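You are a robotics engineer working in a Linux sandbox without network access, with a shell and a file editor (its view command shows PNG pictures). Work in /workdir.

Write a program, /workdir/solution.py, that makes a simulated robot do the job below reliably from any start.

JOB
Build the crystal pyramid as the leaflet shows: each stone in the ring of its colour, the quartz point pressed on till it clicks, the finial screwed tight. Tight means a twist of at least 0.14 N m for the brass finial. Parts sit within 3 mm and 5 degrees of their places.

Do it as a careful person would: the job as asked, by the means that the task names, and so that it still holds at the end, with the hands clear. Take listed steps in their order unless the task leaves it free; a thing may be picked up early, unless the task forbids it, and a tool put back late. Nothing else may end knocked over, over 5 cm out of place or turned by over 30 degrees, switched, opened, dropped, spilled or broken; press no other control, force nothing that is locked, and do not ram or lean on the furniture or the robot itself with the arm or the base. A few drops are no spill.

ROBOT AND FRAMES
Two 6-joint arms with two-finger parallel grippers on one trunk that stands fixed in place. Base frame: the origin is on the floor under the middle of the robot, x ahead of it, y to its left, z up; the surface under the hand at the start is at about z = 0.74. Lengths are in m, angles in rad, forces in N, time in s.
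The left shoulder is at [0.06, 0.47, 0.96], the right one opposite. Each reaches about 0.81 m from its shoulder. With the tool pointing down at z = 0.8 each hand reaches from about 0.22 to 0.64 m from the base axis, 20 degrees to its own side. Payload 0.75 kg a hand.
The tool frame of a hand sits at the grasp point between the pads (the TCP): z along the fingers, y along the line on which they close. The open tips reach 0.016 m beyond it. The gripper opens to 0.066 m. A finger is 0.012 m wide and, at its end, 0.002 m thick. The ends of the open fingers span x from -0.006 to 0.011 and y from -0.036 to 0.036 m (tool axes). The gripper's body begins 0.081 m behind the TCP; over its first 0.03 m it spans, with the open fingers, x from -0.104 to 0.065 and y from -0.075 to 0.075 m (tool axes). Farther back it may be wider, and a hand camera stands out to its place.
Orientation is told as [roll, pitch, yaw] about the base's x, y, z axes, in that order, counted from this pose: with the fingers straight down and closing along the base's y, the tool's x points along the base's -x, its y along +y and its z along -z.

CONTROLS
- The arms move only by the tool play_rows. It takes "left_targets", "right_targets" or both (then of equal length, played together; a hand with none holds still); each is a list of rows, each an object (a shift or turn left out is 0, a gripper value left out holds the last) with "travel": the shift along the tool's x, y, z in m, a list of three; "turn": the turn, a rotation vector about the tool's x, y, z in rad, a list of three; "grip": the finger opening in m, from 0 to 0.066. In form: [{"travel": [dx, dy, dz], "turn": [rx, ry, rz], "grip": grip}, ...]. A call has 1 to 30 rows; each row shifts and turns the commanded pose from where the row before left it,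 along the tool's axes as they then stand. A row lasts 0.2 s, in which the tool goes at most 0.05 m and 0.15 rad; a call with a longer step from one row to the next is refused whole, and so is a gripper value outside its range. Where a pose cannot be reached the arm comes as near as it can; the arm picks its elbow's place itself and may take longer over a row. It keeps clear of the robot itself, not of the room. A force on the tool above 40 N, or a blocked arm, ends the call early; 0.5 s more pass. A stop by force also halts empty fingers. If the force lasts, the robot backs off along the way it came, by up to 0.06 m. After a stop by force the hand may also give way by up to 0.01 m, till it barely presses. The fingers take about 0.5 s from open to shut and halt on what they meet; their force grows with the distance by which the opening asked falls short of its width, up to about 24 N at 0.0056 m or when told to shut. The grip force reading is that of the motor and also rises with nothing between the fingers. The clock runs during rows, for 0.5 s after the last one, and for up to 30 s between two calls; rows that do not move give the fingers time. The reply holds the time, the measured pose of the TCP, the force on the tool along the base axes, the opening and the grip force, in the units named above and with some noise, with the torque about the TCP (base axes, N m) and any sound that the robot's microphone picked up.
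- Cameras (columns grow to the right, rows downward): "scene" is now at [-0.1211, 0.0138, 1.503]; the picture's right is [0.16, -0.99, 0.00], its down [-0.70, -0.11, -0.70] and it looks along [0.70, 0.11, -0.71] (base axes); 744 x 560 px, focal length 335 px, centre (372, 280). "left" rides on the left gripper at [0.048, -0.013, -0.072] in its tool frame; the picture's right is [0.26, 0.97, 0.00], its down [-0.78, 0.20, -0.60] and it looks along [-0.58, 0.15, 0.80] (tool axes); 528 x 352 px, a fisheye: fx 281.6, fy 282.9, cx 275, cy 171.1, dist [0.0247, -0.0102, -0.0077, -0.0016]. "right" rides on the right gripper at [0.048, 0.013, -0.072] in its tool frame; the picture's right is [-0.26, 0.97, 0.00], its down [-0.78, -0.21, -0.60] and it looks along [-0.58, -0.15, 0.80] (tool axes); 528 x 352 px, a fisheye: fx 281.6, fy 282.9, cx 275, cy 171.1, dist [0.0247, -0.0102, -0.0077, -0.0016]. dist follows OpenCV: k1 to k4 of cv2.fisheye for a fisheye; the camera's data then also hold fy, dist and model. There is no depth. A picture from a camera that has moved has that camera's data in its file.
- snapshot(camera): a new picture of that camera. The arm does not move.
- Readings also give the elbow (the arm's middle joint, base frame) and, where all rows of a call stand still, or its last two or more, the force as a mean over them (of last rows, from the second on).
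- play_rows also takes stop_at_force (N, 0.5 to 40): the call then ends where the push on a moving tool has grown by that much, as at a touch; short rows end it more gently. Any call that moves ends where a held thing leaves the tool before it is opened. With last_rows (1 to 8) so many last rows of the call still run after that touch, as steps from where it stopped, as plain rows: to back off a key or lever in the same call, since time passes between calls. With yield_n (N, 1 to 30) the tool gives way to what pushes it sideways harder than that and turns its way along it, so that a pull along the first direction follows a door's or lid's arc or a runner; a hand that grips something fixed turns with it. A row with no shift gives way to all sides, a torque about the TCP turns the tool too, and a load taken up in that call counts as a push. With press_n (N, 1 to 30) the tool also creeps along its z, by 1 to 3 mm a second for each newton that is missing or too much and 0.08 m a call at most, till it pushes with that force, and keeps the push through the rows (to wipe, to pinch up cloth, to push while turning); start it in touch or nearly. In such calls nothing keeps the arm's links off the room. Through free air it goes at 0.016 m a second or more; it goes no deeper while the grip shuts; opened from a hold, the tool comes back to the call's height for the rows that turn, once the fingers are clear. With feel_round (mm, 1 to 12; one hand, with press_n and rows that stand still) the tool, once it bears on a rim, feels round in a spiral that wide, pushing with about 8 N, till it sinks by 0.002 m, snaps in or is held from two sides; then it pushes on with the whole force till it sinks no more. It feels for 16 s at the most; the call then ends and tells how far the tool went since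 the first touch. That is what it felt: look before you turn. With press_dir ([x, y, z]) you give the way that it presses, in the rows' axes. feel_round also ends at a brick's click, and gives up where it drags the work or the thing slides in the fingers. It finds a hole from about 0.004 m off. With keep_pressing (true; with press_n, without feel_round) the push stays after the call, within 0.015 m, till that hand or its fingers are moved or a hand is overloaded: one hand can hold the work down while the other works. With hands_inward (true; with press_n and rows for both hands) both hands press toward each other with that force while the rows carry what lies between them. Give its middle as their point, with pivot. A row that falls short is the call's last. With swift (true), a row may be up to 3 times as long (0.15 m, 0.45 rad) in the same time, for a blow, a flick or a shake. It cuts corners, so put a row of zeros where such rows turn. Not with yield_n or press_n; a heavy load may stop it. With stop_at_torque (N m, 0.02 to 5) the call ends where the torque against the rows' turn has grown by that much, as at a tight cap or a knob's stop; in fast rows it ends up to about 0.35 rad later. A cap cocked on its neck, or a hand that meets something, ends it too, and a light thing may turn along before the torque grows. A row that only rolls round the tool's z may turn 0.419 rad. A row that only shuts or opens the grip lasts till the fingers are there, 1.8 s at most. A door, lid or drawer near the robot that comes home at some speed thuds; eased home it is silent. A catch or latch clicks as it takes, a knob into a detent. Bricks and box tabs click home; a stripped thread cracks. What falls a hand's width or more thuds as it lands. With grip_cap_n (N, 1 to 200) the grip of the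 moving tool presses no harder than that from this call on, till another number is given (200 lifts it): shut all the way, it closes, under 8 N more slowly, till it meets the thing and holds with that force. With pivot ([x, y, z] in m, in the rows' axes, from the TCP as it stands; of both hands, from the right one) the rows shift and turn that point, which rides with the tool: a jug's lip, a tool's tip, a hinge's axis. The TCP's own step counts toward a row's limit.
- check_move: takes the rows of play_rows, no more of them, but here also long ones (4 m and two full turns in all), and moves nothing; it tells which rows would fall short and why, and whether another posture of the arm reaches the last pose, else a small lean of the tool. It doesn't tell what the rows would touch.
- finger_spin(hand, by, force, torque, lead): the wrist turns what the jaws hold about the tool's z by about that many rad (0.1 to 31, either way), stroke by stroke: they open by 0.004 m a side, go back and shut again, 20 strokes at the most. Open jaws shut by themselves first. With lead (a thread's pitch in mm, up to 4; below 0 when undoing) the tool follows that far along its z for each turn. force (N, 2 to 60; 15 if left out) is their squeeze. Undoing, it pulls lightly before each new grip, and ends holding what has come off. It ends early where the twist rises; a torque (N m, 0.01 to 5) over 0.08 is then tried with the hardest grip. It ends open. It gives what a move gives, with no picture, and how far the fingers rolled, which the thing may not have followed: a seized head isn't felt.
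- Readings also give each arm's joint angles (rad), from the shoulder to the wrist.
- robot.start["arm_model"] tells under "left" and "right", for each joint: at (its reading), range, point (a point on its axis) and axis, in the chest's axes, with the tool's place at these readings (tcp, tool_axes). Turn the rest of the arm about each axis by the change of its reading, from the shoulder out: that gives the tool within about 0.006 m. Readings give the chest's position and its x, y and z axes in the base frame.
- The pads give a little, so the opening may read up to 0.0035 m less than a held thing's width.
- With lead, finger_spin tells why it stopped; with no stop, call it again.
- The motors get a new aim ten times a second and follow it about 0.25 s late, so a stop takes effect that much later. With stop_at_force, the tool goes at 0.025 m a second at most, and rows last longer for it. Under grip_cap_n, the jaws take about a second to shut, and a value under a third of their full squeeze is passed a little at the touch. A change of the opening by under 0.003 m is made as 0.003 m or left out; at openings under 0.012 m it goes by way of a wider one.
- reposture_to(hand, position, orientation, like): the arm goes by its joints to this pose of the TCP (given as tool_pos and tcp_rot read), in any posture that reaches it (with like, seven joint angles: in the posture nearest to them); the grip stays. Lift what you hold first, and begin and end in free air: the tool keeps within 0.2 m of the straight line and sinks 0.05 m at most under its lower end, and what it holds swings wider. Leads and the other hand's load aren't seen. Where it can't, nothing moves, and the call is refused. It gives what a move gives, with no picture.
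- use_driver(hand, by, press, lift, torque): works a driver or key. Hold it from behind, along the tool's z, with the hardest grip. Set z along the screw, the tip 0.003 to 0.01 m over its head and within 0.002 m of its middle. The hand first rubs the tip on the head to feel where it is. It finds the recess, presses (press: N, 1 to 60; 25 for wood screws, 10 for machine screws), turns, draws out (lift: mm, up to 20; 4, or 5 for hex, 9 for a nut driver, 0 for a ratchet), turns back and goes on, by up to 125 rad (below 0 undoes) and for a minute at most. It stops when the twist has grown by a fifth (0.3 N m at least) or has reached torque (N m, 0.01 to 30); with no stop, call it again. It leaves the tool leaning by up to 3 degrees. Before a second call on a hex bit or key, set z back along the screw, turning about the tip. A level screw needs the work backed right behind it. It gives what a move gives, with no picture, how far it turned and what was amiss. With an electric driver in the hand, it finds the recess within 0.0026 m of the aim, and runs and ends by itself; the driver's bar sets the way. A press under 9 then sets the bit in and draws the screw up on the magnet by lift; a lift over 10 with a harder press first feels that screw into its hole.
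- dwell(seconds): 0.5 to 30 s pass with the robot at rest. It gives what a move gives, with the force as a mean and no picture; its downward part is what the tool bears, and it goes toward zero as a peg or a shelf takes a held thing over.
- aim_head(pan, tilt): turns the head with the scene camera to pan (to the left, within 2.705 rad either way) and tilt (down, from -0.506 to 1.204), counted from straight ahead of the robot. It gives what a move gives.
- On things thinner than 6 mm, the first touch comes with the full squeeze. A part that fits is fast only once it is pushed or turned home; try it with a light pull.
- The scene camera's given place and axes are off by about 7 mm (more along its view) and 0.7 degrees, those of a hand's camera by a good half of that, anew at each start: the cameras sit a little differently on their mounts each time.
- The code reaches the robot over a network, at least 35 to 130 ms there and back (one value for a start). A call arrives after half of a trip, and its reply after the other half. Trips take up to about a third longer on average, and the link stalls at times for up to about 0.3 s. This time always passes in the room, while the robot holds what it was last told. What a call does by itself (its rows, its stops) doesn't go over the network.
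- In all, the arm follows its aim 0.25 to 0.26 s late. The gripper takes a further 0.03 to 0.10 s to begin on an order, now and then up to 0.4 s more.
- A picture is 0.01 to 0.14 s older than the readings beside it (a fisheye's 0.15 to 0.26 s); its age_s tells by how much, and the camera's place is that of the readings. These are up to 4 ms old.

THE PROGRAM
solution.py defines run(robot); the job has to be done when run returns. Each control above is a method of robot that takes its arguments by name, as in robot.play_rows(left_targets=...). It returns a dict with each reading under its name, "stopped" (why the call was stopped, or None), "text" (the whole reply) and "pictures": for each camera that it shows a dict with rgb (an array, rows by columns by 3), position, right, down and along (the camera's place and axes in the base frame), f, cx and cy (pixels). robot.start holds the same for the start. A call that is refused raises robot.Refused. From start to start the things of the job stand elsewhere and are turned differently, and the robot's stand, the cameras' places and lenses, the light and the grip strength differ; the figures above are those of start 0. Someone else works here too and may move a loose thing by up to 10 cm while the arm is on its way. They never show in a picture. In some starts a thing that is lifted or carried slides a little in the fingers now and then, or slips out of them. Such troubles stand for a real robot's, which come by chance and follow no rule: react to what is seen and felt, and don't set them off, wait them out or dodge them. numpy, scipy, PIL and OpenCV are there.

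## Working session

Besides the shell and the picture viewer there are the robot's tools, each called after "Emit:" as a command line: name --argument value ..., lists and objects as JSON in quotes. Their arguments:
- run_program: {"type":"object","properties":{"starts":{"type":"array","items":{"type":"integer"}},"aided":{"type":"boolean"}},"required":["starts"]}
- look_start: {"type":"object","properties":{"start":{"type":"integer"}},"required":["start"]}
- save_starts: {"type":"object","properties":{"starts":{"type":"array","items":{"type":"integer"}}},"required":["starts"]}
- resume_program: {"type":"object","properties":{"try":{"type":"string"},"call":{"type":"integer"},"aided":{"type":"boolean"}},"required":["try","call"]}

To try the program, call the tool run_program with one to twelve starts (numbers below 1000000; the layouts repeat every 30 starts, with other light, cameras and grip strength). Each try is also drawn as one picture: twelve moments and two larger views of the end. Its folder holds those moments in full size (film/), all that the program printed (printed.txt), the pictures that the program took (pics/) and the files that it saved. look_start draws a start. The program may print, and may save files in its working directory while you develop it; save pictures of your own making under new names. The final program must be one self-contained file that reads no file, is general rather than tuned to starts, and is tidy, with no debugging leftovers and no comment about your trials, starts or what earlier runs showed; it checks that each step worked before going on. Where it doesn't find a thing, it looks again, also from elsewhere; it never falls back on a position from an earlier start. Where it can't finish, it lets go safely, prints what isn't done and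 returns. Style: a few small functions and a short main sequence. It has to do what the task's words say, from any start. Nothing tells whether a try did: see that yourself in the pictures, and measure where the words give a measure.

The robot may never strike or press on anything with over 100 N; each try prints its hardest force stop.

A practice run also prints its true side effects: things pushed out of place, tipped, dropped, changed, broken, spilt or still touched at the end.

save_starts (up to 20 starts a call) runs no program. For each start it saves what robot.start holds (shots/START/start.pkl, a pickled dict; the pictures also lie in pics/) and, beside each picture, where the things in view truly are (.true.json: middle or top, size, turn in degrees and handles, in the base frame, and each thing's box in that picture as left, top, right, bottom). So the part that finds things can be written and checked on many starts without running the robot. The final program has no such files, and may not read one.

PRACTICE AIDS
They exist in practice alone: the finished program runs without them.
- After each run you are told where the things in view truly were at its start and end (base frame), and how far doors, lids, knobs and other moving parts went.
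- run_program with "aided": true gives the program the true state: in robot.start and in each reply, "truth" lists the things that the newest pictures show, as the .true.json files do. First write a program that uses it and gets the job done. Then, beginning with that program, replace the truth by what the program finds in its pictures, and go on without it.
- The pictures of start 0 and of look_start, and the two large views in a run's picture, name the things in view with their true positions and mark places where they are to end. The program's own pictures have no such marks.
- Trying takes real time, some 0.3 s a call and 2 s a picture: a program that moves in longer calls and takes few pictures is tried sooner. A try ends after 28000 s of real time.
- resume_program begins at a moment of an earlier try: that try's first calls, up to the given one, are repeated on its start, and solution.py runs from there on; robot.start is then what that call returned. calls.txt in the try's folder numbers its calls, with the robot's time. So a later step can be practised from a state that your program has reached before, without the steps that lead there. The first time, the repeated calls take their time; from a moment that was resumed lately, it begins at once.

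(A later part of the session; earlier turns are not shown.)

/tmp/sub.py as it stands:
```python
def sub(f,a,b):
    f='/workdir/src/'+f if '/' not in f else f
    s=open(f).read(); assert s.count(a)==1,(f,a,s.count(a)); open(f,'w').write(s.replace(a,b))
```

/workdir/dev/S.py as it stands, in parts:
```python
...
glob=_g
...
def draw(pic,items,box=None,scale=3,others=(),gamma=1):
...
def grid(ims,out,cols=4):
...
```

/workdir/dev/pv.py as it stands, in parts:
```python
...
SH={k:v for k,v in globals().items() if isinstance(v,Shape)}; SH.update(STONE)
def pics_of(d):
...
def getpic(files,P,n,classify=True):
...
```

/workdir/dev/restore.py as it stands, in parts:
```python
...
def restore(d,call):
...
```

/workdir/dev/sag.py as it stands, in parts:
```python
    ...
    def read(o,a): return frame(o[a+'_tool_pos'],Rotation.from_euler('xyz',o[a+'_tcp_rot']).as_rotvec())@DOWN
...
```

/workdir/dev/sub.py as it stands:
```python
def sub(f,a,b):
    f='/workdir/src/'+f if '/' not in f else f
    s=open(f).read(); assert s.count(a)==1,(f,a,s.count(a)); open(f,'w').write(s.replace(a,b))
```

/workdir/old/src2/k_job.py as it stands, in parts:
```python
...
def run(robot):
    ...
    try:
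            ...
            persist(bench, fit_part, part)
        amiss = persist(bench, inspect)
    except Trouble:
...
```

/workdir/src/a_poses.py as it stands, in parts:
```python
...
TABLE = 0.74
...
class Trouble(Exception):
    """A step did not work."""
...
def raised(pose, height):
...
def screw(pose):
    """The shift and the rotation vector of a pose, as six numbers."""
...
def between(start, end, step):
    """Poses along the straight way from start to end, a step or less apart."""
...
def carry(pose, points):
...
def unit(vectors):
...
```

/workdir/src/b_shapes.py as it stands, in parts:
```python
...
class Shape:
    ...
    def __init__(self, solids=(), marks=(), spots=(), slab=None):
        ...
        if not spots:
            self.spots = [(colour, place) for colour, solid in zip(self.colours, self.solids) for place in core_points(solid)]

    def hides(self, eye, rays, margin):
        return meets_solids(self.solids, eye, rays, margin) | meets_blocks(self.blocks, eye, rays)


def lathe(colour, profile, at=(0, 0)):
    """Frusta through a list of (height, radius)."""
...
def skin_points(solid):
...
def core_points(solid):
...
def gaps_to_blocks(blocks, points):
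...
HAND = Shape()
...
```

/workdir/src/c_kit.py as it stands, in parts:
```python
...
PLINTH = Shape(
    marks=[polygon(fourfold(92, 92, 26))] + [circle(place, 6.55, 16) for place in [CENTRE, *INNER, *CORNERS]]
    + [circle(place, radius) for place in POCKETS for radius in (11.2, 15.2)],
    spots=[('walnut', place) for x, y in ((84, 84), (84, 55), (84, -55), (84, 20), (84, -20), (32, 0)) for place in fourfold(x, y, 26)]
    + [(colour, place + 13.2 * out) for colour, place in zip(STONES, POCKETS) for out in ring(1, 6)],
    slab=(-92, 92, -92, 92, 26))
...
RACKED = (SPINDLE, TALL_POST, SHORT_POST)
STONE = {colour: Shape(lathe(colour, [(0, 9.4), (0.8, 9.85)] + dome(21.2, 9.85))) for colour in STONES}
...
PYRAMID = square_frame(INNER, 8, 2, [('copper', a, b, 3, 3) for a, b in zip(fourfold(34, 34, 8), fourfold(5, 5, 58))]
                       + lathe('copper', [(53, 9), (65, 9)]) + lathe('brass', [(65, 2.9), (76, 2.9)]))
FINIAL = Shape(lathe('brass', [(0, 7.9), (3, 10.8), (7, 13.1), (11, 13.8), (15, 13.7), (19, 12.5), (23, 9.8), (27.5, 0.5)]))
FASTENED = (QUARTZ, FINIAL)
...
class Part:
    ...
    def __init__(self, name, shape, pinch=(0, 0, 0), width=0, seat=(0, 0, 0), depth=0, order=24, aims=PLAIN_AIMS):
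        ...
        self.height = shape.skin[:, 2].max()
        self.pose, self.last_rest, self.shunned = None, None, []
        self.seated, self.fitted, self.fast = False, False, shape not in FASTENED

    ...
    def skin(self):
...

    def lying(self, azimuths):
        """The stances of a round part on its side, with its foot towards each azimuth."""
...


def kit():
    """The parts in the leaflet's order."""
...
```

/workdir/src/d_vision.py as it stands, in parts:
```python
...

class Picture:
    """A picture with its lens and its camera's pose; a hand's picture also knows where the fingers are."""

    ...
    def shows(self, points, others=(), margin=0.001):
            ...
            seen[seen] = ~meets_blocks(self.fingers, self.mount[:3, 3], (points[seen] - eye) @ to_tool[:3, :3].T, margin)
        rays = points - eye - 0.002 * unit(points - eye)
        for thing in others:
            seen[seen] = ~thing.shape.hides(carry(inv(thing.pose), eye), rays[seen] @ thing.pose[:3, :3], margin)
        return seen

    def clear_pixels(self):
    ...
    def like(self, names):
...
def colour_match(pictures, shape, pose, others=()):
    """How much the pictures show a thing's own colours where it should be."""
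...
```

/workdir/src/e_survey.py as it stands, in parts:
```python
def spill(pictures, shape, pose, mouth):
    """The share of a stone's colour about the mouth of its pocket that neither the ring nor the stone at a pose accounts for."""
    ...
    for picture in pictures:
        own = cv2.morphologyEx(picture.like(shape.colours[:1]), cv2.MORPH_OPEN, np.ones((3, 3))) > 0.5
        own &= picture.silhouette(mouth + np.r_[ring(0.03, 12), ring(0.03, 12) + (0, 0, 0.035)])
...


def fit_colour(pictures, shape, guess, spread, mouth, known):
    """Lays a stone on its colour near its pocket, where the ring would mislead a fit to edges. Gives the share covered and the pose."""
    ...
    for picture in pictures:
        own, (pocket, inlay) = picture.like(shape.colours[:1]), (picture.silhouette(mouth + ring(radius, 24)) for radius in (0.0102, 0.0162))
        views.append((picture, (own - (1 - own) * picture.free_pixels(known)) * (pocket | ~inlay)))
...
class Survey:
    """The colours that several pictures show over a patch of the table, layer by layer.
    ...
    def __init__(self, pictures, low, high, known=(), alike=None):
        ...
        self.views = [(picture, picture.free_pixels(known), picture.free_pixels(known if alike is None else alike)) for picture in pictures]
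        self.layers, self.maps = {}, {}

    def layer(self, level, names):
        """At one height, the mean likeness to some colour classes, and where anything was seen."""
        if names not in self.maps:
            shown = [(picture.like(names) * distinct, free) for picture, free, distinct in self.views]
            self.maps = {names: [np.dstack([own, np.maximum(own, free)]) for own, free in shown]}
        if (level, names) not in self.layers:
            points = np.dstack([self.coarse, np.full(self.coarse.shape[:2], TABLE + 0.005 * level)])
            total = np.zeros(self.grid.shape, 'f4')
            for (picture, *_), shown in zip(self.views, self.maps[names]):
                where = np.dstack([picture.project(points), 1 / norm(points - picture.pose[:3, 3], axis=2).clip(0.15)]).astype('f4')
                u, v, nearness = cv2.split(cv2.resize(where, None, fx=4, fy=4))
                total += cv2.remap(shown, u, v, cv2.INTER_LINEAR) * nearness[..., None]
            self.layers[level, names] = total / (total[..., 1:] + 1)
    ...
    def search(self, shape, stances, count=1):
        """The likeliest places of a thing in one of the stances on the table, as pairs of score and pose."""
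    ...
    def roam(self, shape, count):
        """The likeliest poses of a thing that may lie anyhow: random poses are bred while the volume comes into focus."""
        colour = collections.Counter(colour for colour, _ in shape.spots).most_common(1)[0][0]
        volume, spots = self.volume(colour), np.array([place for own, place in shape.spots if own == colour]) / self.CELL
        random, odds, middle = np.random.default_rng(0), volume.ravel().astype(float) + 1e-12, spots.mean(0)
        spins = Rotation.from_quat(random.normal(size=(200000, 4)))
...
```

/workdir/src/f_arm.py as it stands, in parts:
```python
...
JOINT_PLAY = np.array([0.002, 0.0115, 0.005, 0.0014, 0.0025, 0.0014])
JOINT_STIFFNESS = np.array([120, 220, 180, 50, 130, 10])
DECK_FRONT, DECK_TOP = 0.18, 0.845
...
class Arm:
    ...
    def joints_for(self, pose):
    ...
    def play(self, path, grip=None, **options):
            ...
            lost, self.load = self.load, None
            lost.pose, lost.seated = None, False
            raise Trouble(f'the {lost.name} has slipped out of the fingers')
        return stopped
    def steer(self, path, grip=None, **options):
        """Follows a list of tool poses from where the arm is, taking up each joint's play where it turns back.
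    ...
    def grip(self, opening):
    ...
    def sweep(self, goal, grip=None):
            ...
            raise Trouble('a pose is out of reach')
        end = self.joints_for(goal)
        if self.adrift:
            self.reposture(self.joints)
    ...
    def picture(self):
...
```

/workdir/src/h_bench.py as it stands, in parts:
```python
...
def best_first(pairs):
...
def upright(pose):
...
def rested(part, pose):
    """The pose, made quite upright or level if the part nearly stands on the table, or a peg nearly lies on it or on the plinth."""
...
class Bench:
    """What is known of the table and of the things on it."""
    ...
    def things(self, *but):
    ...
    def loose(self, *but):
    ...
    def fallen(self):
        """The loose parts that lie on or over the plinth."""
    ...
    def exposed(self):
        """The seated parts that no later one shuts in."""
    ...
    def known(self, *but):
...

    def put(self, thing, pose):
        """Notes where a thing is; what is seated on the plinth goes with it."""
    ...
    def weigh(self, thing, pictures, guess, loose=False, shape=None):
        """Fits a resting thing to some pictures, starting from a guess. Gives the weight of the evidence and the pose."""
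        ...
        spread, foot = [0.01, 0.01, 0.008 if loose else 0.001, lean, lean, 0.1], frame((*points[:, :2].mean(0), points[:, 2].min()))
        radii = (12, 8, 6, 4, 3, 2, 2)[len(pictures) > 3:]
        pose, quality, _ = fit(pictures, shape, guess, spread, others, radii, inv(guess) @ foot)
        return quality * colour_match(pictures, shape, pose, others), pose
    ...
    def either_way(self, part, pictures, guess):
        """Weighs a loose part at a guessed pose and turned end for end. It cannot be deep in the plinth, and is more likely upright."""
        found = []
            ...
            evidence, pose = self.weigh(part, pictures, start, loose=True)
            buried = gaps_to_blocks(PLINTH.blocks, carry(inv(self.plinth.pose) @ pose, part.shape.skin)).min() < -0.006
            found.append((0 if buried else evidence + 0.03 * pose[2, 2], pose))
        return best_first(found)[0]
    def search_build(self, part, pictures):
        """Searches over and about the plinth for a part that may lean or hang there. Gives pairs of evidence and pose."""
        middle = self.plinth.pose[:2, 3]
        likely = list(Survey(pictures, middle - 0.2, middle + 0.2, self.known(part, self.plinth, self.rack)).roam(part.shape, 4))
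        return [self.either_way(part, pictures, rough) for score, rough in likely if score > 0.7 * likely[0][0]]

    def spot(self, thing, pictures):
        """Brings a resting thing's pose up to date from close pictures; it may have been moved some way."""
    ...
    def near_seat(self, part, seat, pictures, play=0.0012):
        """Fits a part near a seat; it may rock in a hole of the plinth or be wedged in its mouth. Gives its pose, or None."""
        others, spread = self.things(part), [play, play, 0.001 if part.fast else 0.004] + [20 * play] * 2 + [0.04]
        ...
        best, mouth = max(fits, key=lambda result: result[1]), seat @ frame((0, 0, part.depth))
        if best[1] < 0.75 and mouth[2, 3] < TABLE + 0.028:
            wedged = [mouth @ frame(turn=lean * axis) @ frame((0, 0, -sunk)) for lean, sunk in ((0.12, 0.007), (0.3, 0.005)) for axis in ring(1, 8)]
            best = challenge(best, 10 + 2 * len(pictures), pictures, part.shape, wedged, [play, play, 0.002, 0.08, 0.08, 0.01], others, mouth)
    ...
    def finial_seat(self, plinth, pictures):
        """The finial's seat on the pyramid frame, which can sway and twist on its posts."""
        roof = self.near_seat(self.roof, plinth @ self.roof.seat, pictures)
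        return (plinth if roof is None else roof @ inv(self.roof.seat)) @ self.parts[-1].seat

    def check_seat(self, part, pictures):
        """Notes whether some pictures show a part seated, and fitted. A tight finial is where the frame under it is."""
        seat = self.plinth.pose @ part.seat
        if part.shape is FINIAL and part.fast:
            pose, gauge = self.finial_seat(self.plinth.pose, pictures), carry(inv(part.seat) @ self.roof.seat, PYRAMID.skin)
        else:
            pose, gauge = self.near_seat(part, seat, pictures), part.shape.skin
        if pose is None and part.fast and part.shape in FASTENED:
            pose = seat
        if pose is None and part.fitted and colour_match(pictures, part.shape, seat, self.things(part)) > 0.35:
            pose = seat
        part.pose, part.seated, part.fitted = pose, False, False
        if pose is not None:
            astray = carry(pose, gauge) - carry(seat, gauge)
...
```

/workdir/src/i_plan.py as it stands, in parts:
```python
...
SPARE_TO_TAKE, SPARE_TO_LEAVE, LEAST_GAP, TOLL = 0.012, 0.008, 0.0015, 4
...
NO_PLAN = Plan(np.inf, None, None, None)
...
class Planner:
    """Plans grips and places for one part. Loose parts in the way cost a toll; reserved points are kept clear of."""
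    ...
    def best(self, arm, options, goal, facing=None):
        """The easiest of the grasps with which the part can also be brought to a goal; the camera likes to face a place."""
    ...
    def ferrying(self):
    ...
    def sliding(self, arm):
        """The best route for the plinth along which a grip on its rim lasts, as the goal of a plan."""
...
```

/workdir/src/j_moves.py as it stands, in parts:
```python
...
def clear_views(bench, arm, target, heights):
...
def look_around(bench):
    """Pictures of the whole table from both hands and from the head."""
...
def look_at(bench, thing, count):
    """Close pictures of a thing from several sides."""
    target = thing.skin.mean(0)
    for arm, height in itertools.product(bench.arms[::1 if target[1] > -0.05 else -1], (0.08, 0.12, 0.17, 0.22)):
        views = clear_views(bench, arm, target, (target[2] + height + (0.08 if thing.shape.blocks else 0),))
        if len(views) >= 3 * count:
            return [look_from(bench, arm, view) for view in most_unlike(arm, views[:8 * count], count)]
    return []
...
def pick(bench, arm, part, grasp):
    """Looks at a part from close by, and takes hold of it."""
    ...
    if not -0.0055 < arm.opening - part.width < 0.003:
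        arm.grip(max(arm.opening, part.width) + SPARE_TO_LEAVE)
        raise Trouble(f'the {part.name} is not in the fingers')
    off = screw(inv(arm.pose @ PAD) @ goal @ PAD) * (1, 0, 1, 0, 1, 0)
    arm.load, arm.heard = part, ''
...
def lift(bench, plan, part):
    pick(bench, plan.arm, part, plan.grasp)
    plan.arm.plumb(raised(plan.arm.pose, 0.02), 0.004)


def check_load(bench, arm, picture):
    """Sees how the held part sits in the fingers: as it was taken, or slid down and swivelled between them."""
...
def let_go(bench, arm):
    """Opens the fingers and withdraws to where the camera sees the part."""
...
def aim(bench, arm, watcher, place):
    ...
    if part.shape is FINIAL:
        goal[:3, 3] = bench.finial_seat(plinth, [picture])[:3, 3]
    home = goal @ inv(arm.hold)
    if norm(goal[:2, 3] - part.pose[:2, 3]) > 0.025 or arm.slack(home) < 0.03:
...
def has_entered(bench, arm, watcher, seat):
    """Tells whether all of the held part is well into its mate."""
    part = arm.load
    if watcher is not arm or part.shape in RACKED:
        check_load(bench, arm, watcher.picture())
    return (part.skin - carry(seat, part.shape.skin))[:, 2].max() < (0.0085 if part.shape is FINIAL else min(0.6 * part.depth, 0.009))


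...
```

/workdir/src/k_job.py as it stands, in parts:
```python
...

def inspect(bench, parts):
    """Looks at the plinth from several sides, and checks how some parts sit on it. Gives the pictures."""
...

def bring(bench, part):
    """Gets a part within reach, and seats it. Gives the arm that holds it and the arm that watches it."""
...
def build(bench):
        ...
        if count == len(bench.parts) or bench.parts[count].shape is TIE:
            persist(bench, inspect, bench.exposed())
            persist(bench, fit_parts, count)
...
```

```bash
cd /workdir && python3 - <<'E'
import sys; sys.path.insert(0,'dev')
from sub import sub
sub('e_survey.py','''        self.layers, self.maps = {}, {}
''','''        self.layers = {}
''')
sub('e_survey.py','''        if names not in self.maps:
            shown = [(picture.like(names) * distinct, free) for picture, free, distinct in self.views]
            self.maps = {names: [np.dstack([own, np.maximum(own, free)]) for own, free in shown]}
''','')
sub('e_survey.py','''            for (picture, *_), shown in zip(self.views, self.maps[names]):
''','''            for picture, free, distinct in self.views:
                own = picture.like(names) * distinct
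''')
sub('e_survey.py','''cv2.remap(shown, u, v, cv2.INTER_LINEAR)''','''cv2.remap(np.dstack([own, np.maximum(own, free)]), u, v, cv2.INTER_LINEAR)''')
sub('e_survey.py','''        colour = collections.Counter(colour for colour, _ in shape.spots).most_common(1)[0][0]
        volume, spots = self.volume(colour), np.array([place for own, place in shape.spots if own == colour]) / self.CELL
''','''        volume, spots = self.volume(shape.colour), np.array([place for own, place in shape.spots if own == shape.colour]) / self.CELL
''')
sub('e_survey.py','picture.like(shape.colours[:1]), cv2.MORPH','picture.like([shape.colour]), cv2.MORPH')
sub('e_survey.py','picture.like(shape.colours[:1]), (picture','picture.like([shape.colour]), (picture')
sub('b_shapes.py','''in core_points(solid)]

    def hides''','''in core_points(solid)]
        self.colour = max((colour for colour, _ in self.spots), key=[colour for colour, _ in self.spots].count, default=None)

    def skin_of(self, colour):
        return np.concatenate([np.zeros((0, 3))] + [skin_points(solid) for own, solid in zip(self.colours, self.solids) if own == colour])

    def hides''')
# --- sight lines
sub('d_vision.py','''        rays = points - eye - 0.002 * unit(points - eye)
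        for thing in others:
            seen[seen] = ~thing.shape.hides(carry(inv(thing.pose), eye), rays[seen] @ thing.pose[:3, :3], margin)
        return seen
''','''        seen[seen] = in_sight(eye, points[seen], others, margin)
        return seen
''')
sub('d_vision.py','''class Picture:''','''def in_sight(eye, points, others, margin=0.001):
    """Tells which points no other thing hides from an eye."""
    seen, rays = np.ones(len(points), bool), points - eye - 0.002 * unit(points - eye)
    for thing in others:
        seen[seen] = ~thing.shape.hides(carry(inv(thing.pose), eye), rays[seen] @ thing.pose[:3, :3], margin)
    return seen


class Picture:''')
# --- arm
sub('f_arm.py','''JOINT_STIFFNESS =''','''JOINT_SAG = np.array([0, 0.018, 0.012, 0, 0, 0])
JOINT_STIFFNESS =''')
sub('f_arm.py','''        end = self.joints_for(goal)
''','''        end = self.joints_for(goal) - JOINT_SAG
''')
sub('f_arm.py','''            lost.pose, lost.seated = None, False
''','''            lost.pose, lost.seated = lost.pose if lost.shape is PLINTH else None, False
''')
# --- bench
sub('h_bench.py','''        radii = (12, 8, 6, 4, 3, 2, 2)[len(pictures) > 3:]
''','''        if shape in STONE.values() and norm((foot - self.mouth(thing))[:2, 3]) < 0.035:
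            return fit_colour(pictures, shape, guess, spread, self.mouth(thing)[:3, 3], self.known(thing, self.plinth))
        radii = (12, 8, 6, 4, 3, 2, 2)[len(pictures) > 3:]
''')
sub('h_bench.py','''    def put(self, thing, pose):''','''    def mouth(self, part):
        """The pose at which a part meets its mate."""
        return raised(self.plinth.pose @ part.seat, part.depth)

    def intrudes(self, part, pose):
        """Tells whether a part at a pose would be deep in the plinth, or a round one inside another part."""
        points = carry(pose, part.shape.skin)
        middle, others = points.mean(0), self.things(part, self.plinth, self.rack) if part.order > 4 else []
        return gaps_to_blocks(PLINTH.blocks, carry(inv(self.plinth.pose), points)).min() < -0.011 or in_sight(middle, points, others, -0.002).mean() < 0.8

    def put(self, thing, pose):''')
sub('h_bench.py','''It cannot be deep in the plinth, and is more likely upright."""''','''It is more likely upright."""''')
sub('h_bench.py','''            buried = gaps_to_blocks(PLINTH.blocks, carry(inv(self.plinth.pose) @ pose, part.shape.skin)).min() < -0.006
            found.append((0 if buried else evidence + 0.03 * pose[2, 2], pose))''','''            found.append((0 if self.intrudes(part, pose) else evidence + 0.03 * pose[2, 2], pose))''')
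sub('h_bench.py','''        middle = self.plinth.pose[:2, 3]
        likely = list(Survey(pictures, middle - 0.2, middle + 0.2, self.known(part, self.plinth, self.rack)).roam(part.shape, 4))
''','''        middle, known = self.plinth.pose[:2, 3], self.known(part, self.plinth, self.rack)
        alike = np.concatenate([carry(thing.pose, thing.shape.skin_of(part.shape.colour)) for thing in self.things(part)])
        likely = list(Survey(pictures, middle - 0.2, middle + 0.2, known, alike).roam(part.shape, 4))
''')
sub('h_bench.py','''        if best[1] < 0.75 and mouth[2, 3] < TABLE + 0.028:
''','''        if part.shape in STONE.values() and spill(pictures, part.shape, best[0], mouth[:3, 3]) > 0.065:
            return None
        if best[1] < (0.75 if mouth[2, 3] < TABLE + 0.028 else 0.66 if part.order == 4 else 0):
''')
sub('h_bench.py','''it may rock in a hole of the plinth or be wedged in its mouth.''','''it may rock in a hole, or be wedged in its mouth or on its pins.''')
sub('h_bench.py','''        if pose is None and part.fitted and colour_match(pictures, part.shape, seat, self.things(part)) > 0.35:
            pose = seat
''','')
E
cat > dev/roof1.py <<'E'
import sys; sys.path.insert(0,'/workdir/dev')
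from pv import *
import restore
def load(d,call):
    d='/workdir/runs/'+d; b=restore.restore(d,call); files,P,F,K=pics_of(d)
    def pics(ns):
        r=[getpic(files,P,n) for n in ns]
        for p,n in zip(r,ns):
            if n in F: p.pose=F[n][-1][6]
        return r
    return b,pics,F
if __name__=='__main__':
    b,pics,F=load('019_start166',960); b.parts[-1].pose=None; ims=[]
    for ns in ([209],[210],[212],[213],[215],[216],[217],[218],[227,228,229]):
        ps=pics(ns); t=time.time(); f=[f for f in F[ns[0]] if f[2]=='PYRAMID'][0]; seat=f[3]
        fin=[T for k,T in f[7] if k=='FINIAL']; b.parts[-1].pose=fin[0] if fin else None
        pose=b.near_seat(b.roof,seat,ps); print(ns,None if pose is None else screw(inv(seat)@pose)*1e3,'%.1fs'%(time.time()-t))
        ims.append(draw(ps[-1],[(PYRAMID,seat if pose is None else pose)],None,1.2,b.things(b.roof),0.8))
    grid(ims,'/tmp/v.png',3)
E
python3 dev/roof1.py
```

```text
(933, 'fit_part', 'finial')
[209] [ -3.97   3.65   1.19 -11.36 -29.57 -10.5 ] 0.2s
[210] [  -1.42    0.83    5.82    5.96 -135.72   18.84] 2.3s
[212] [  -2.3     0.58    6.17    7.28 -152.35   21.02] 2.3s
[213] [  -0.18   -1.01    0.34  -18.67 -154.32   10.47] 2.3s
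[215] [  -1.23    0.22    2.96    9.13 -165.08   18.73] 2.4s
[216] [  -2.65    0.26    5.08   13.84 -152.41   21.59] 3.2s
[217] None 2.3sTraceback (most recent call last):
  File "/workdir/dev/roof1.py", line 15, in <module>
    ps=pics(ns); t=time.time(); f=[f for f in F[ns[0]] if f[2]=='PYRAMID'][0]; seat=f[3]
                                  ~~~~~~~~~~~~~~~~~~~~~~~~~~~~~~~~~~~~~~~~^^^
IndexError: list index out of range
```

View /tmp/v.png

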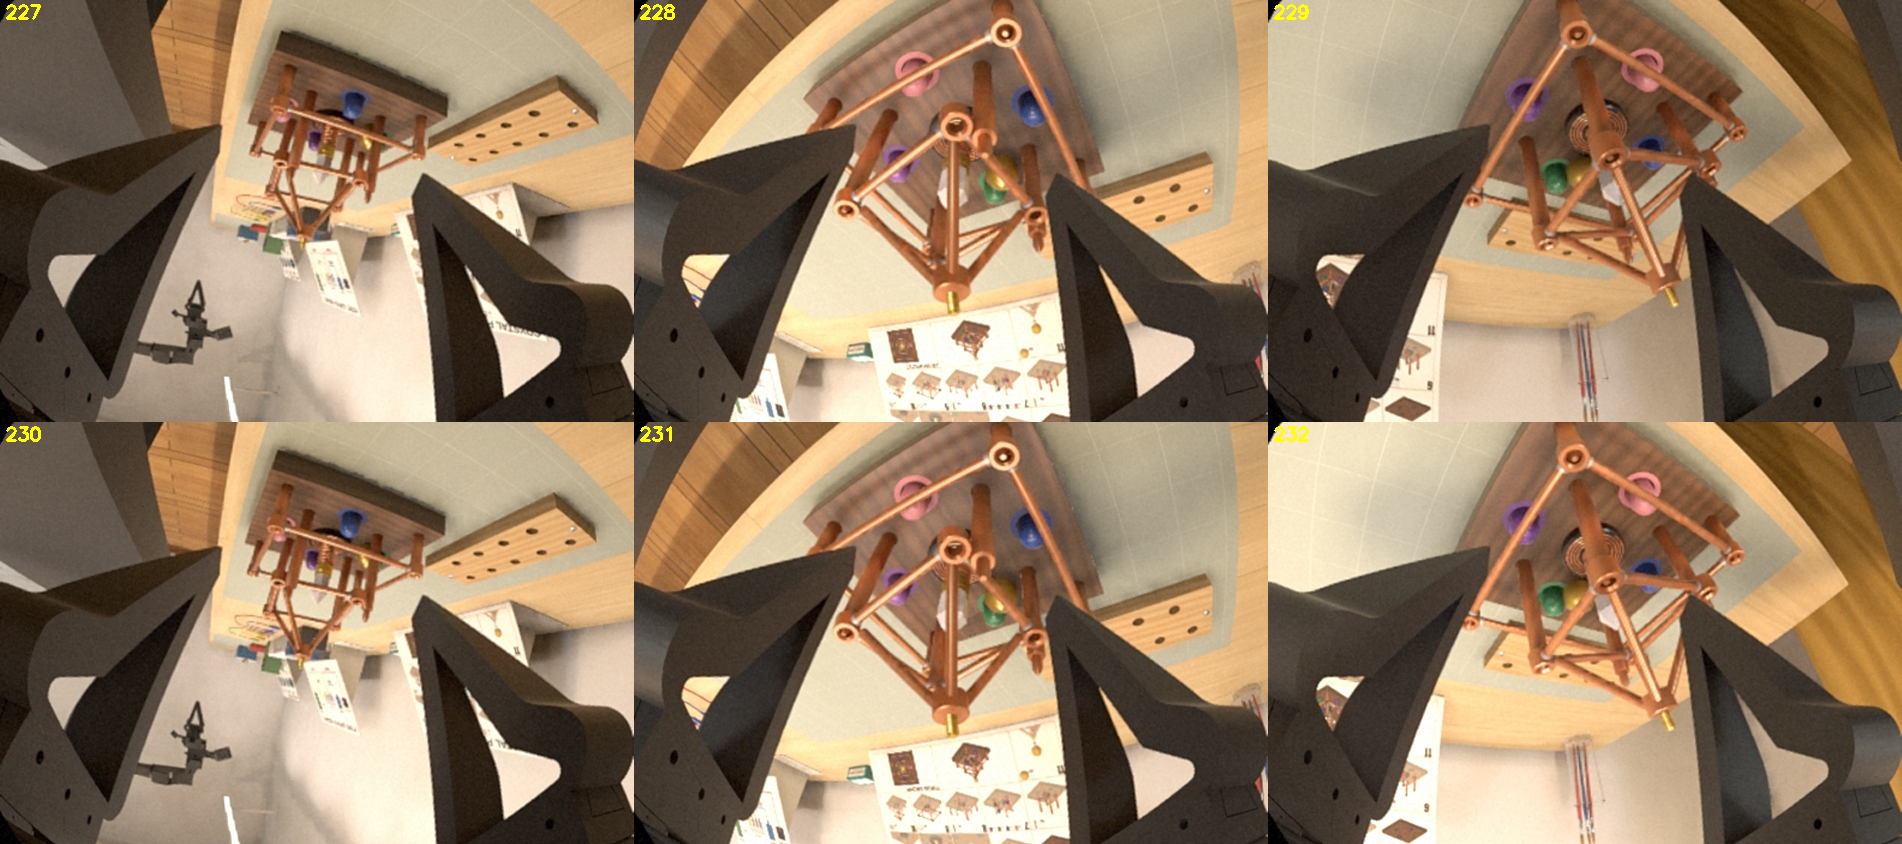

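```bash
cd /workdir && python3 - <<'E'
import sys; sys.path.insert(0,'dev')
from sub import sub
sub('j_moves.py','''    """Close pictures of a thing from several sides."""
    target = thing.skin.mean(0)
    for arm, height in itertools.product(bench.arms[::1 if target[1] > -0.05 else -1], (0.08, 0.12, 0.17, 0.22)):
        views = clear_views(bench, arm, target, (target[2] + height + (0.08 if thing.shape.blocks else 0),))
        if len(views) >= 3 * count:
            return''','''    """Close pictures of a thing from several of the sides on which least hides it."""
    target, points, others = thing.skin.mean(0), thing.skin[::len(thing.skin) // 60 + 1], bench.things(thing, bench.plinth)
    for arm, height in itertools.product(bench.arms[::1 if target[1] > -0.05 else -1], (0.08, 0.12, 0.17, 0.22)):
        views = clear_views(bench, arm, target, (target[2] + height + (0.08 if thing.shape.blocks else 0),))
        if len(views) >= 3 * count:
            shares = [in_sight(carry(view, arm.lens[:3, 3]), points, others).mean() for view in views]
            views = [view for view, share in zip(views, shares) if share >= 0.85 * sorted(shares)[-2 * count]]
            return''')
sub('j_moves.py','''        arm.grip(max(arm.opening, part.width) + SPARE_TO_LEAVE)
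''','''        arm.grip(max(arm.opening, part.width) + SPARE_TO_LEAVE)
        part.missed.append(part.skin.mean(0))
''')
sub('c_kit.py','''self.pose, self.last_rest, self.shunned = None, None, []''','''self.pose, self.last_rest, self.shunned, self.missed = None, None, [], []''')
sub('c_kit.py','''    def lying(self''','''    def trust(self, pose):
        """A factor that shrinks each time the fingers have not found the part at a pose."""
        return 0.7 ** sum(norm(carry(pose, self.shape.skin).mean(0) - place) < 0.015 for place in self.missed)

    def lying(self''')
sub('j_moves.py','''    pick(bench, plan.arm, part, plan.grasp)
    plan.arm''','''    pick(bench, plan.arm, part, plan.grasp)
    part.seated = part.fitted = False
    plan.arm''')
sub('j_moves.py','''        goal[:3, 3] = bench.finial_seat(plinth, [picture])[:3, 3]
''','''        seat = bench.finial_seat(plinth, [picture])
        goal[:3, 3] = seat[:3, 3]
        if seat[2, 2] < 0.997:
            raise Trouble('the pyramid frame has tilted')
''')
sub('j_moves.py','''    """Tells whether all of the held part is well into its mate."""
    part = arm.load
    if watcher is not arm or part.shape in RACKED:
        check_load(bench, arm, watcher.picture())
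    return (part.skin - carry(seat, part.shape.skin))[:, 2].max() < (0.0085 if part.shape is FINIAL else min(0.6 * part.depth, 0.009))
''','''    """Tells whether all of the held part is well into its mate, and has not slid off beside it."""
    part = arm.load
    if watcher is not arm or part.shape in RACKED:
        check_load(bench, arm, watcher.picture())
    deep = (part.skin - carry(seat, part.shape.skin))[:, 2].max() < (0.0085 if part.shape is FINIAL else min(0.6 * part.depth, 0.009))
    return deep and norm((part.pose - seat)[:2, 3]) < (0.003 if part.shape in STONE.values() else 0.006)
''')
s=open('src/k_job.py').read()
a=s.index('def inspect('); b=s.index('def bring(')
s=s[:a]+'''def look_at_seat(bench, part):
    """Checks from close by how a part sits on the plinth."""
    part.pose = bench.plinth.pose @ part.seat
    bench.check_seat(part, look_at(bench, part, 3) or look_at_plinth(bench))


def look_at_plinth(bench):
    pictures = look_at(bench, bench.plinth, 3)
    if not pictures:
        raise Trouble('there is no clear view of the plinth')
    bench.spot(bench.plinth, pictures)
    return pictures


def inspect(bench, parts, pictures=None):
    """Checks how some parts sit on the plinth; at one that seems amiss it looks again."""
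    pictures = pictures or look_at_plinth(bench)
    for part in parts:
        bench.check_seat(part, pictures)
        if not part.fitted:
            look_at_seat(bench, part)


def look_for(bench, part, pictures):
    """Searches everywhere for a part that has gone, standing or lying, and looks closely at the likeliest places."""
    stances, found = part.stances + part.lying(np.linspace(0, 2 * np.pi, 48, endpoint=False)), []
    guesses = bench.search(part, pictures, stances) + bench.search_build(part, pictures)
    guesses += [bench.weigh(part, pictures, part.last_rest)] if part.last_rest is not None else []
    for _, guess in best_first((evidence * part.trust(pose), pose) for evidence, pose in guesses)[:4]:
        part.pose = guess
        evidence, pose = bench.either_way(part, look_at(bench, part, 2) or pictures, guess)
        found += [(evidence * part.trust(pose), rested(part, pose))] if evidence > 0.35 else []
        if found and found[-1][0] > 0.55:
            break
    part.pose = best_first(found)[0][1] if found else None


def take_off(bench, part):
    """Takes a fallen part off the plinth, or else a frame that shuts it in. Tells whether it could."""
    for mover in [part] + [lid for lid in bench.exposed()[::-1] if lid.order == 4]:
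        if Planner(bench, mover, TOLL).ferrying().arm:
            ferry(bench, mover)
            return True
    return False


def take_stock(bench):
    """Looks the table over, finds again whatever is no longer where it was, and takes off what has fallen on the plinth."""
    pictures = look_around(bench)
    bench.spot(bench.plinth, pictures)
    close = look_at_plinth(bench)
    for part in bench.loose():
        evidence, pose = bench.weigh(part, pictures + close, part.pose)
        if evidence < 0.25 or norm(pose[:3, 3] - part.pose[:3, 3]) > 0.008 or part.trust(part.pose) < 1:
            part.last_rest, part.pose = part.pose, None
    for part in bench.parts[::-1]:
        if part in bench.exposed():
            inspect(bench, [part], close)
        elif part.pose is None and part.shunned:
            look_at_seat(bench, part)
        if part.pose is None:
            look_for(bench, part, pictures + close)
        if part in bench.fallen() and take_off(bench, part):
            return take_stock(bench)


def draw_plinth_near(bench):
    """Clears a way and slides the plinth to where the left arm reaches all over it."""
    arm, plinth = bench.arms[0], bench.plinth
    planner = Planner(bench, plinth, TOLL)
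    plan = planner.sliding(arm) if norm(plinth.pose[:2, 3] - bench.berth) > 0.03 else NO_PLAN
    if plan.arm and norm(plan.goal[-1][:2, 3] - plinth.pose[:2, 3]) > 0.02:
        route = plan.goal
        clear_way(planner, plan, route[3:])
        pick(bench, arm, plinth, plan.grasp)
        arm.steer([step for before, after in zip(route, route[1:]) for step in between(before @ inv(arm.hold), after @ inv(arm.hold), 0.008)])
        bench.put(plinth, plinth.pose)
        let_go(bench, arm)
    if norm(plinth.pose[:2, 3] - bench.plinth_poses[-1][:2, 3]) > 0.02:
        calibrate(bench, [arm], 6)
    bench.berth = plinth.pose[:2, 3]


'''+s[b:]
open('src/k_job.py','w').write(s)
E
cat dev/dry.py | head -60
```

```text
import sys; sys.path.insert(0,'/workdir/dev')
from S import *
class R: pass
def mk(L,offsets=None):
    r=R(); r.start=readlog('/workdir/runs/010_start30')[0][3]; b=Bench(r); b.mat,b.clutter,poses=L[:3]
    c=b.clutter; b.clutter=np.r_[OWN_BODY,c[c[:,0]>0.2]]; b.arms[0].left_bound=max(b.mat[2,1]+0.27,0.6)
    for t,p in zip([b.plinth,b.rack]+b.parts,poses): t.pose=p
    if len(L)>3:
        for a,o in zip(b.arms,L[3]): a.offsets=o
    return b
def tilt(plan): return '%d%s'%(round(np.degrees(np.arcsin(-plan.grasp[2,0]))),'' )
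def clear(b,P,plan,route,out):
    parts,res=P.in_the_way(plan,route)
    for p in parts: out.append('<'+p.name[:3]); fer(b,p,out,res); out[-1]+='>'
def fer(b,p,out,res=()):
    P=Planner(b,p,np.inf if res else 4,res); f=P.ferrying()
    if not f.arm: out.append('F-INF'+str(p.pose[:2,3])); return False
    clear(b,P,f,[f.goal],out) if not res else 0
    out.append('F%s%.1f/%s'%(f.arm.name[0],f.cost,tilt(f))); p.pose=f.goal; return True
def dry(b):
    P=Planner(b,b.plinth,4); pl=P.sliding(b.arms[0]); out=[]
    if pl.arm: clear(b,P,pl,pl.goal[3:],out); b.put(b.plinth,pl.goal[-1]); out.append('S%.1f/%s'%(pl.cost,tilt(pl)))
    else: out.append('NOSLIDE')
    out.append('r=%.2f %s'%(norm((b.plinth.pose[:3,3]-shoulder(1))[:2]),b.plinth.pose[:2,3]))
    for p in b.parts:
        out.append('|'+p.name[:2]); ideal=Planner(b,p).seating(True).cost
        for patience in (4.5,6,8,50):
            pl=Planner(b,p).seating()
            if pl.cost<ideal+patience or not fer(b,p,out): break
        out.append('%s%.1f/%s'%('R' if pl.arm and pl.arm.side<0 else '',pl.cost,tilt(pl) if pl.arm else '')); p.fitted=p.seated=True; b.put(b.plinth,b.plinth.pose)
    return ' '.join(out).replace(' |','|')
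def topview(b,extra=(),out=None,sc=900):
    im=np.full((int(.75*sc),int(1.3*sc),3),255,'u1'); f=lambda P:np.c_[(0.7-P[:,1])*sc,(0.85-P[:,0])*sc].astype(int)
    cv2.polylines(im,[f(b.mat)],True,(0,160,0),1)
    for s in (1,-1):
        for r in (0.48,0.58): cv2.circle(im,tuple(f(shoulder(s)[None])[0].tolist()),int(r*sc),(220,220,220),1)
    for P,c in [(b.clutter,(120,120,120))]+[(t.skin,(0,0,200) if t in b.parts else (0,90,150)) for t in b.things()]+[(e,(255,120,0)) for e in extra]:
        for u,v in f(P): cv2.circle(im,(int(u),int(v)),0,c,-1)
    for t in b.parts:
        if t.pose is not None and t.shape not in RACKED: cv2.putText(im,t.name[:3],tuple(f(t.pose[None,:3,3])[0].tolist()),0,0.45,(0,0,0),1)
    if out: cv2.imwrite(out,im)
    return im
if __name__=='__main__':
    LAY=pickle.load(open(sys.argv[1],'rb')); keys=list(LAY)[int(sys.argv[2])::2] if len(sys.argv)==3 else [k for k in LAY if str(k%30) in sys.argv[3:]][int(sys.argv[2])::2]
    for s in keys: t0=time.time(); print(s%30,dry(mk(LAY[s])),round(time.time()-t0),flush=True)
```

```bash
cd /workdir && python3 - <<'E'
import glob,re
for d in sorted(glob.glob('/workdir/runs/01[89]_start*')):
    ins=False; part=''; out={}
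    for l in open(d+'/notes.txt'):
        w=l.split()
        if len(w)<4: continue
        if w[2]=='screw_tight': ins=True
        if ins and w[2]=='fit' and w[4]=='PYRAMID': out[w[3]]=max(out.get(w[3],''),w[5][2:])
    print(d[-12:],' '.join(v for k,v in out.items())[:130])
E
```

```text
018_start124 .68 .68 .66 .65 .67 .72 .70 .67 .67 .67 .69 .70 .68
018_start127 
018_start139 
018_start141 .68 .71 .69 .71 .69 .70 .71 .69 .65 .73 .71 .78 .70 .70 .73
018_start142 .66 .61 .69 .66 .64 .71 .66 .66 .68 .66 .69 .78 .70
018_start143 .69 .70 .70 .70 .67 .71 .72 .73 .68 .70 .68 .67 .69
018_start145 .69 .72 .71 .71 .72 .73 .70 .72 .66 .72 .75 .70 .64
018_start146 .71 .70 .65 .70 .74 .75 .78 .74 .73 .77 .74 .72 .73
018_start147 .66 .73 .74 .74 .75 .74 .73 .77 .78 .74 .74 .76 .74
018_start149 .78 .76 .73 .76 .77 .72 .68 .73 .77 .79 .85 .75 .67
018_start154 .72 .69 .71 .78 .70 .74 .75 .73 .76 .76 .71 .72 .74 .78 .72 .72 .74
018_start157 .70 .72 .71 .67 .70 .75 .66 .71 .71 .74 .79 .69 .71
019_start127 
019_start139 
019_start149 .72 .67 .69 .67 .69 .70 .70 .66 .70 .75 .71 .72 .64
019_start159 .63 .65 .67 .73 .75 .63 .63 .74 .75 .84 .80 .70 .70 .73 .77 .75 .74 .67 .74 .77 .76 .76 .72 .65 .61 .71 .70 .69 .72 .65 .68 .81 .7
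019_start163 .71 .71 .72 .71 .70 .65 .72 .72 .75 .70 .71 .73 .71
019_start166 .42
019_start170 .71 .71 .70 .70 .69 .70 .70 .68 .71 .75 .77 .73 .75
019_start178 
019_start180 .69 .70 .70 .68 .72 .69 .72 .70 .70 .73 .69 .68 .73
019_start181 .66 .77 .72 .74 .74 .76 .70 .77 .68 .71 .77 .75 .71
019_start182 .74 .72 .74 .74 .76 .73 .71 .73 .75 .73 .80 .75 .74 .63
019_start185 .74 .76 .76 .77 .72 .78 .78 .81 .75 .74 .75 .76 .61
```

```bash
cd /workdir && python3 - <<'E'
import sys; sys.path.insert(0,'dev')
from sub import sub
sub('h_bench.py','''        """The finial's seat on the pyramid frame, which can sway and twist on its posts."""
        roof = self.near_seat(self.roof, plinth @ self.roof.seat, pictures)
        return (plinth if roof is None else roof @ inv(self.roof.seat)) @ self.parts[-1].seat
''','''        """The finial's seat on the pyramid frame, which can sway and twist on its posts."""
        roof = self.near_seat(self.roof, plinth @ self.roof.seat, pictures)
        if roof is None or (roof[2, 2] < 0.996 and not self.parts[-1].seated):
            raise Trouble('the pyramid frame is out of place')
        return roof @ inv(self.roof.seat) @ self.parts[-1].seat
''')
sub('j_moves.py','''        seat = bench.finial_seat(plinth, [picture])
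        goal[:3, 3] = seat[:3, 3]
        if seat[2, 2] < 0.997:
            raise Trouble('the pyramid frame has tilted')
''','''        goal[:3, 3] = bench.finial_seat(plinth, [picture])[:3, 3]
''')
sub('h_bench.py','''        if part.shape is FINIAL and part.fast:
            pose, gauge = self.finial_seat(self.plinth.pose, pictures), carry(inv(part.seat) @ self.roof.seat, PYRAMID.skin)
        else:
            pose, gauge = self.near_seat(part, seat, pictures), part.shape.skin
        if pose is None and part.fast and part.shape in FASTENED:
            pose = seat
        part.pose, part.seated, part.fitted = pose, False, False
        if pose is not None:
            astray = carry(pose, gauge) - carry(seat, gauge)
''','''        gauge = self.roof if part.shape is FINIAL and part.fast else part
        seat = self.plinth.pose @ gauge.seat
        pose = self.near_seat(gauge, seat, pictures)
        if pose is None and part.fast and part.shape in FASTENED:
            pose = seat
        part.pose, part.seated, part.fitted = None, False, False
        if pose is not None:
            part.pose, astray = pose @ inv(gauge.seat) @ part.seat, carry(pose, gauge.shape.skin) - carry(seat, gauge.shape.skin)
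''')
sub('h_bench.py','''A tight finial is where the frame under it is."""
        seat = self.plinth.pose @ part.seat
''','''A tight finial is where the frame under it is."""
''')
sub('k_job.py','''def inspect(bench, parts, pictures=None):
    """Checks how some parts sit on the plinth; at one that seems amiss it looks again."""
    pictures = pictures or look_at_plinth(bench)
    for part in parts:
        bench.check_seat(part, pictures)
        if not part.fitted:
            look_at_seat(bench, part)
''','''def confirm(bench, part, pictures):
    """Checks how a part sits on the plinth, and looks again if it seems amiss."""
    bench.check_seat(part, pictures)
    if not part.fitted:
        look_at_seat(bench, part)


def inspect(bench):
    pictures = look_at_plinth(bench)
    for part in bench.exposed():
        confirm(bench, part, pictures)
''')
sub('k_job.py','''inspect(bench, [part], close)''','''confirm(bench, part, close)''')
sub('k_job.py','''persist(bench, inspect, bench.exposed())''','''persist(bench, inspect)''')
E
cat > dev/roof2.py <<'E'
import sys; sys.path.insert(0,'/workdir/dev')
from pv import *
class T: pass
def thing(k,pose): t=T(); t.shape=SH[k] if k else HAND; t.pose=pose; return t
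n=0
for d in sorted(glob.glob('/workdir/runs/%s_start*'%sys.argv[1])):
    files,P,F,K=pics_of(d); G={}
    for f in K:
        if f[0]=='fit' and f[2] in('PYRAMID','TIE') and abs(f[8][0]-0.0012)<1e-9 and f[8][3]<0.03 and f[1]: G.setdefault((f[2],f[4].tobytes()),[]).append(f)
    seen={}
    for fs in G.values():
        key=(fs[0][2],tuple(f[1] for f in fs))
        if key not in seen or fs[0][5]>seen[key][0][5]: seen[key]=fs
    for key,fs in seen.items():
        f=fs[0]
        if f[5]>=0.66 or f[5]<0.4: continue
        pics=[]
        for g in fs: p=getpic(files,P,g[1]); p.pose=g[6]; pics.append(p)
        b=T(); others=[thing(*o) for o in f[7]]; b.things=lambda *a:others; part=[p for p in kit() if p.shape is SH[f[2]]][0]
        pose=Bench.near_seat(b,part,f[3],pics); n+=1
        if pose is None or norm(pose-f[4])>1e-3: print(d[-12:],key,'q%.2f'%f[5],screw(inv(f[3])@f[4])*1e3,'->',None if pose is None else screw(inv(f[3])@pose)*1e3,flush=True)
print(n)
E
(OMP_NUM_THREADS=1 python3 dev/roof2.py 018 > /tmp/a.txt 2>&1 &  OMP_NUM_THREADS=1 python3 dev/roof2.py 019 > /tmp/b.txt 2>&1; wait); tail -22 /tmp/a.txt | cut -c1-180; tail -25 /tmp/b.txt | cut -c1-180
```

```text
018_start124 ('PYRAMID', (199,)) q0.65 [ 0.69  1.22  2.05 -0.17 -1.74 -3.57] -> [ 0.81  1.17  3.88 -9.54 15.3   1.52]
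018_start141 ('PYRAMID', (163,)) q0.65 [  0.6    1.08  -0.32  -3.26 -19.9  -16.24] -> [ 0.06 -0.49  3.72  7.49  1.54 -1.66]
018_start142 ('PYRAMID', (165,)) q0.66 [  0.28   0.46   0.46  14.72 -17.01  -7.11] -> [  0.66   0.57   0.42  20.59 -27.66  -7.04]
018_start142 ('PYRAMID', (166,)) q0.61 [ -1.24   0.46  -0.06  10.86  -4.66 -24.03] -> [  0.56   1.78   3.67  35.16 -10.05 -15.39]
018_start142 ('PYRAMID', (168,)) q0.66 [  0.03   0.57   1.18  11.1  -10.84  -5.86] -> [  0.65   0.76   0.71  21.57 -31.42  -7.45]
018_start142 ('PYRAMID', (169,)) q0.64 [ -1.1    1.09  -0.1   16.37  -5.03 -18.15] -> [ -1.08   1.08  -0.05  15.67  -5.71 -18.5 ]
018_start142 ('PYRAMID', (171,)) q0.66 [  0.01   0.7    1.    13.82 -20.29  -9.9 ] -> [  0.4    0.81   0.94  21.35 -31.33  -8.7 ]
018_start142 ('PYRAMID', (172,)) q0.66 [ -1.36   0.87  -0.26  18.13  -3.82 -17.64] -> [ -1.4    0.86  -0.32  18.07  -3.55 -18.33]
018_start143 ('TIE', (179,)) q0.60 [  0.78   0.53   0.91 -14.81  -8.15  -2.63] -> [  0.69   0.51   1.18 -16.23  -8.59  -2.24]
018_start145 ('PYRAMID', (174,)) q0.66 [ 0.32 -0.72  1.8  -1.51 -7.89 -5.98] -> [  0.4   -0.76   1.25  -9.47 -11.56  -7.81]
018_start145 ('PYRAMID', (178, 179, 180)) q0.64 [-0.07  0.29  0.44 -3.65 -3.04  2.55] -> [-0.12  0.23  0.43 -4.79 -2.7   1.83]
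018_start146 ('PYRAMID', (165,)) q0.65 [ 1.04  0.59  1.71 11.47 -2.18 -3.65] -> [ 1.36  0.37  3.61 -2.12 11.65  0.74]
018_start157 ('TIE', (145, 146, 147)) q0.63 [ -0.36   0.61  -1.39 -12.47  -8.94   4.3 ] -> [ -0.39   0.61  -1.41 -12.54 -10.26   4.93]
018_start157 ('TIE', (155,)) q0.63 [ -1.89   1.68  -0.05  -3.77 -13.41   6.68] -> [ -1.88   1.64  -0.09  -3.81 -13.53   5.84]
23
019_start159 ('PYRAMID', (210,)) q0.65 [  1.53   4.69   1.34 -25.99  18.9  -12.58] -> [  1.62   5.45   4.23  -1.95 -18.31  -3.48]
019_start159 ('PYRAMID', (224, 225, 226)) q0.66 [ 0.46  4.58  1.12 -7.87  0.03 -5.37] -> [ 0.41  4.78  1.29 -1.19 -0.44 -3.3 ]
019_start159 ('PYRAMID', (299,)) q0.61 [ -0.54   4.95  -0.59 -20.79   4.64  -2.87] -> [ -1.48   3.03   7.16 -35.16 -38.66 -18.79]
019_start163 ('PYRAMID', (133,)) q0.65 [ -0.31   0.82   1.28   9.65 -12.95  -7.32] -> [  0.05   1.01   0.54  20.17 -33.02  -8.66]
019_start166 ('PYRAMID', (210,)) q0.57 [ -3.98  -0.34   0.95   6.13 -33.41 -19.75] -> [  -1.42    0.9     5.66    7.47 -133.85   19.25]
019_start166 ('PYRAMID', (212,)) q0.58 [ -4.    -0.01   1.41  -5.44 -52.23   5.88] -> [  -1.79    0.7     5.25    9.91 -155.08   23.47]
019_start166 ('PYRAMID', (215,)) q0.62 [ -4.63  -0.38   1.88  -3.56 -59.76  11.55] -> [  -1.35    0.24    3.15    9.57 -163.81   19.09]
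019_start166 ('PYRAMID', (216,)) q0.53 [ -4.69  -0.67   0.81   6.36 -49.36  -1.94] -> [  -2.64    0.26    5.08   13.92 -152.42   21.55]
019_start166 ('PYRAMID', (217,)) q0.42 [ -0.04   0.16   0.14  -6.42   0.15 -34.  ] -> None
019_start166 ('PYRAMID', (315, 316, 317)) q0.41 [  0.51   8.15  -1.8  -46.32  17.76  60.42] -> None
019_start166 ('PYRAMID', (381, 382, 383)) q0.40 [  1.05   8.13  -1.95 -41.82  15.07  81.57] -> None
019_start166 ('PYRAMID', (403, 404, 405)) q0.41 [  1.24   7.41  -3.19 -67.3   30.66  73.96] -> None
019_start182 ('PYRAMID', (187, 188, 189)) q0.63 [ 0.57 -0.19 -0.26  2.84 -2.73  0.43] -> [ 0.46 -0.38  0.13 -3.4  -9.03 -3.24]
019_start185 ('PYRAMID', (223, 224, 225)) q0.61 [-0.51  0.15 -1.49 -0.58  6.89 -2.39] -> [ -0.61   0.03   0.29 -40.49  44.38  -2.51]
26
```

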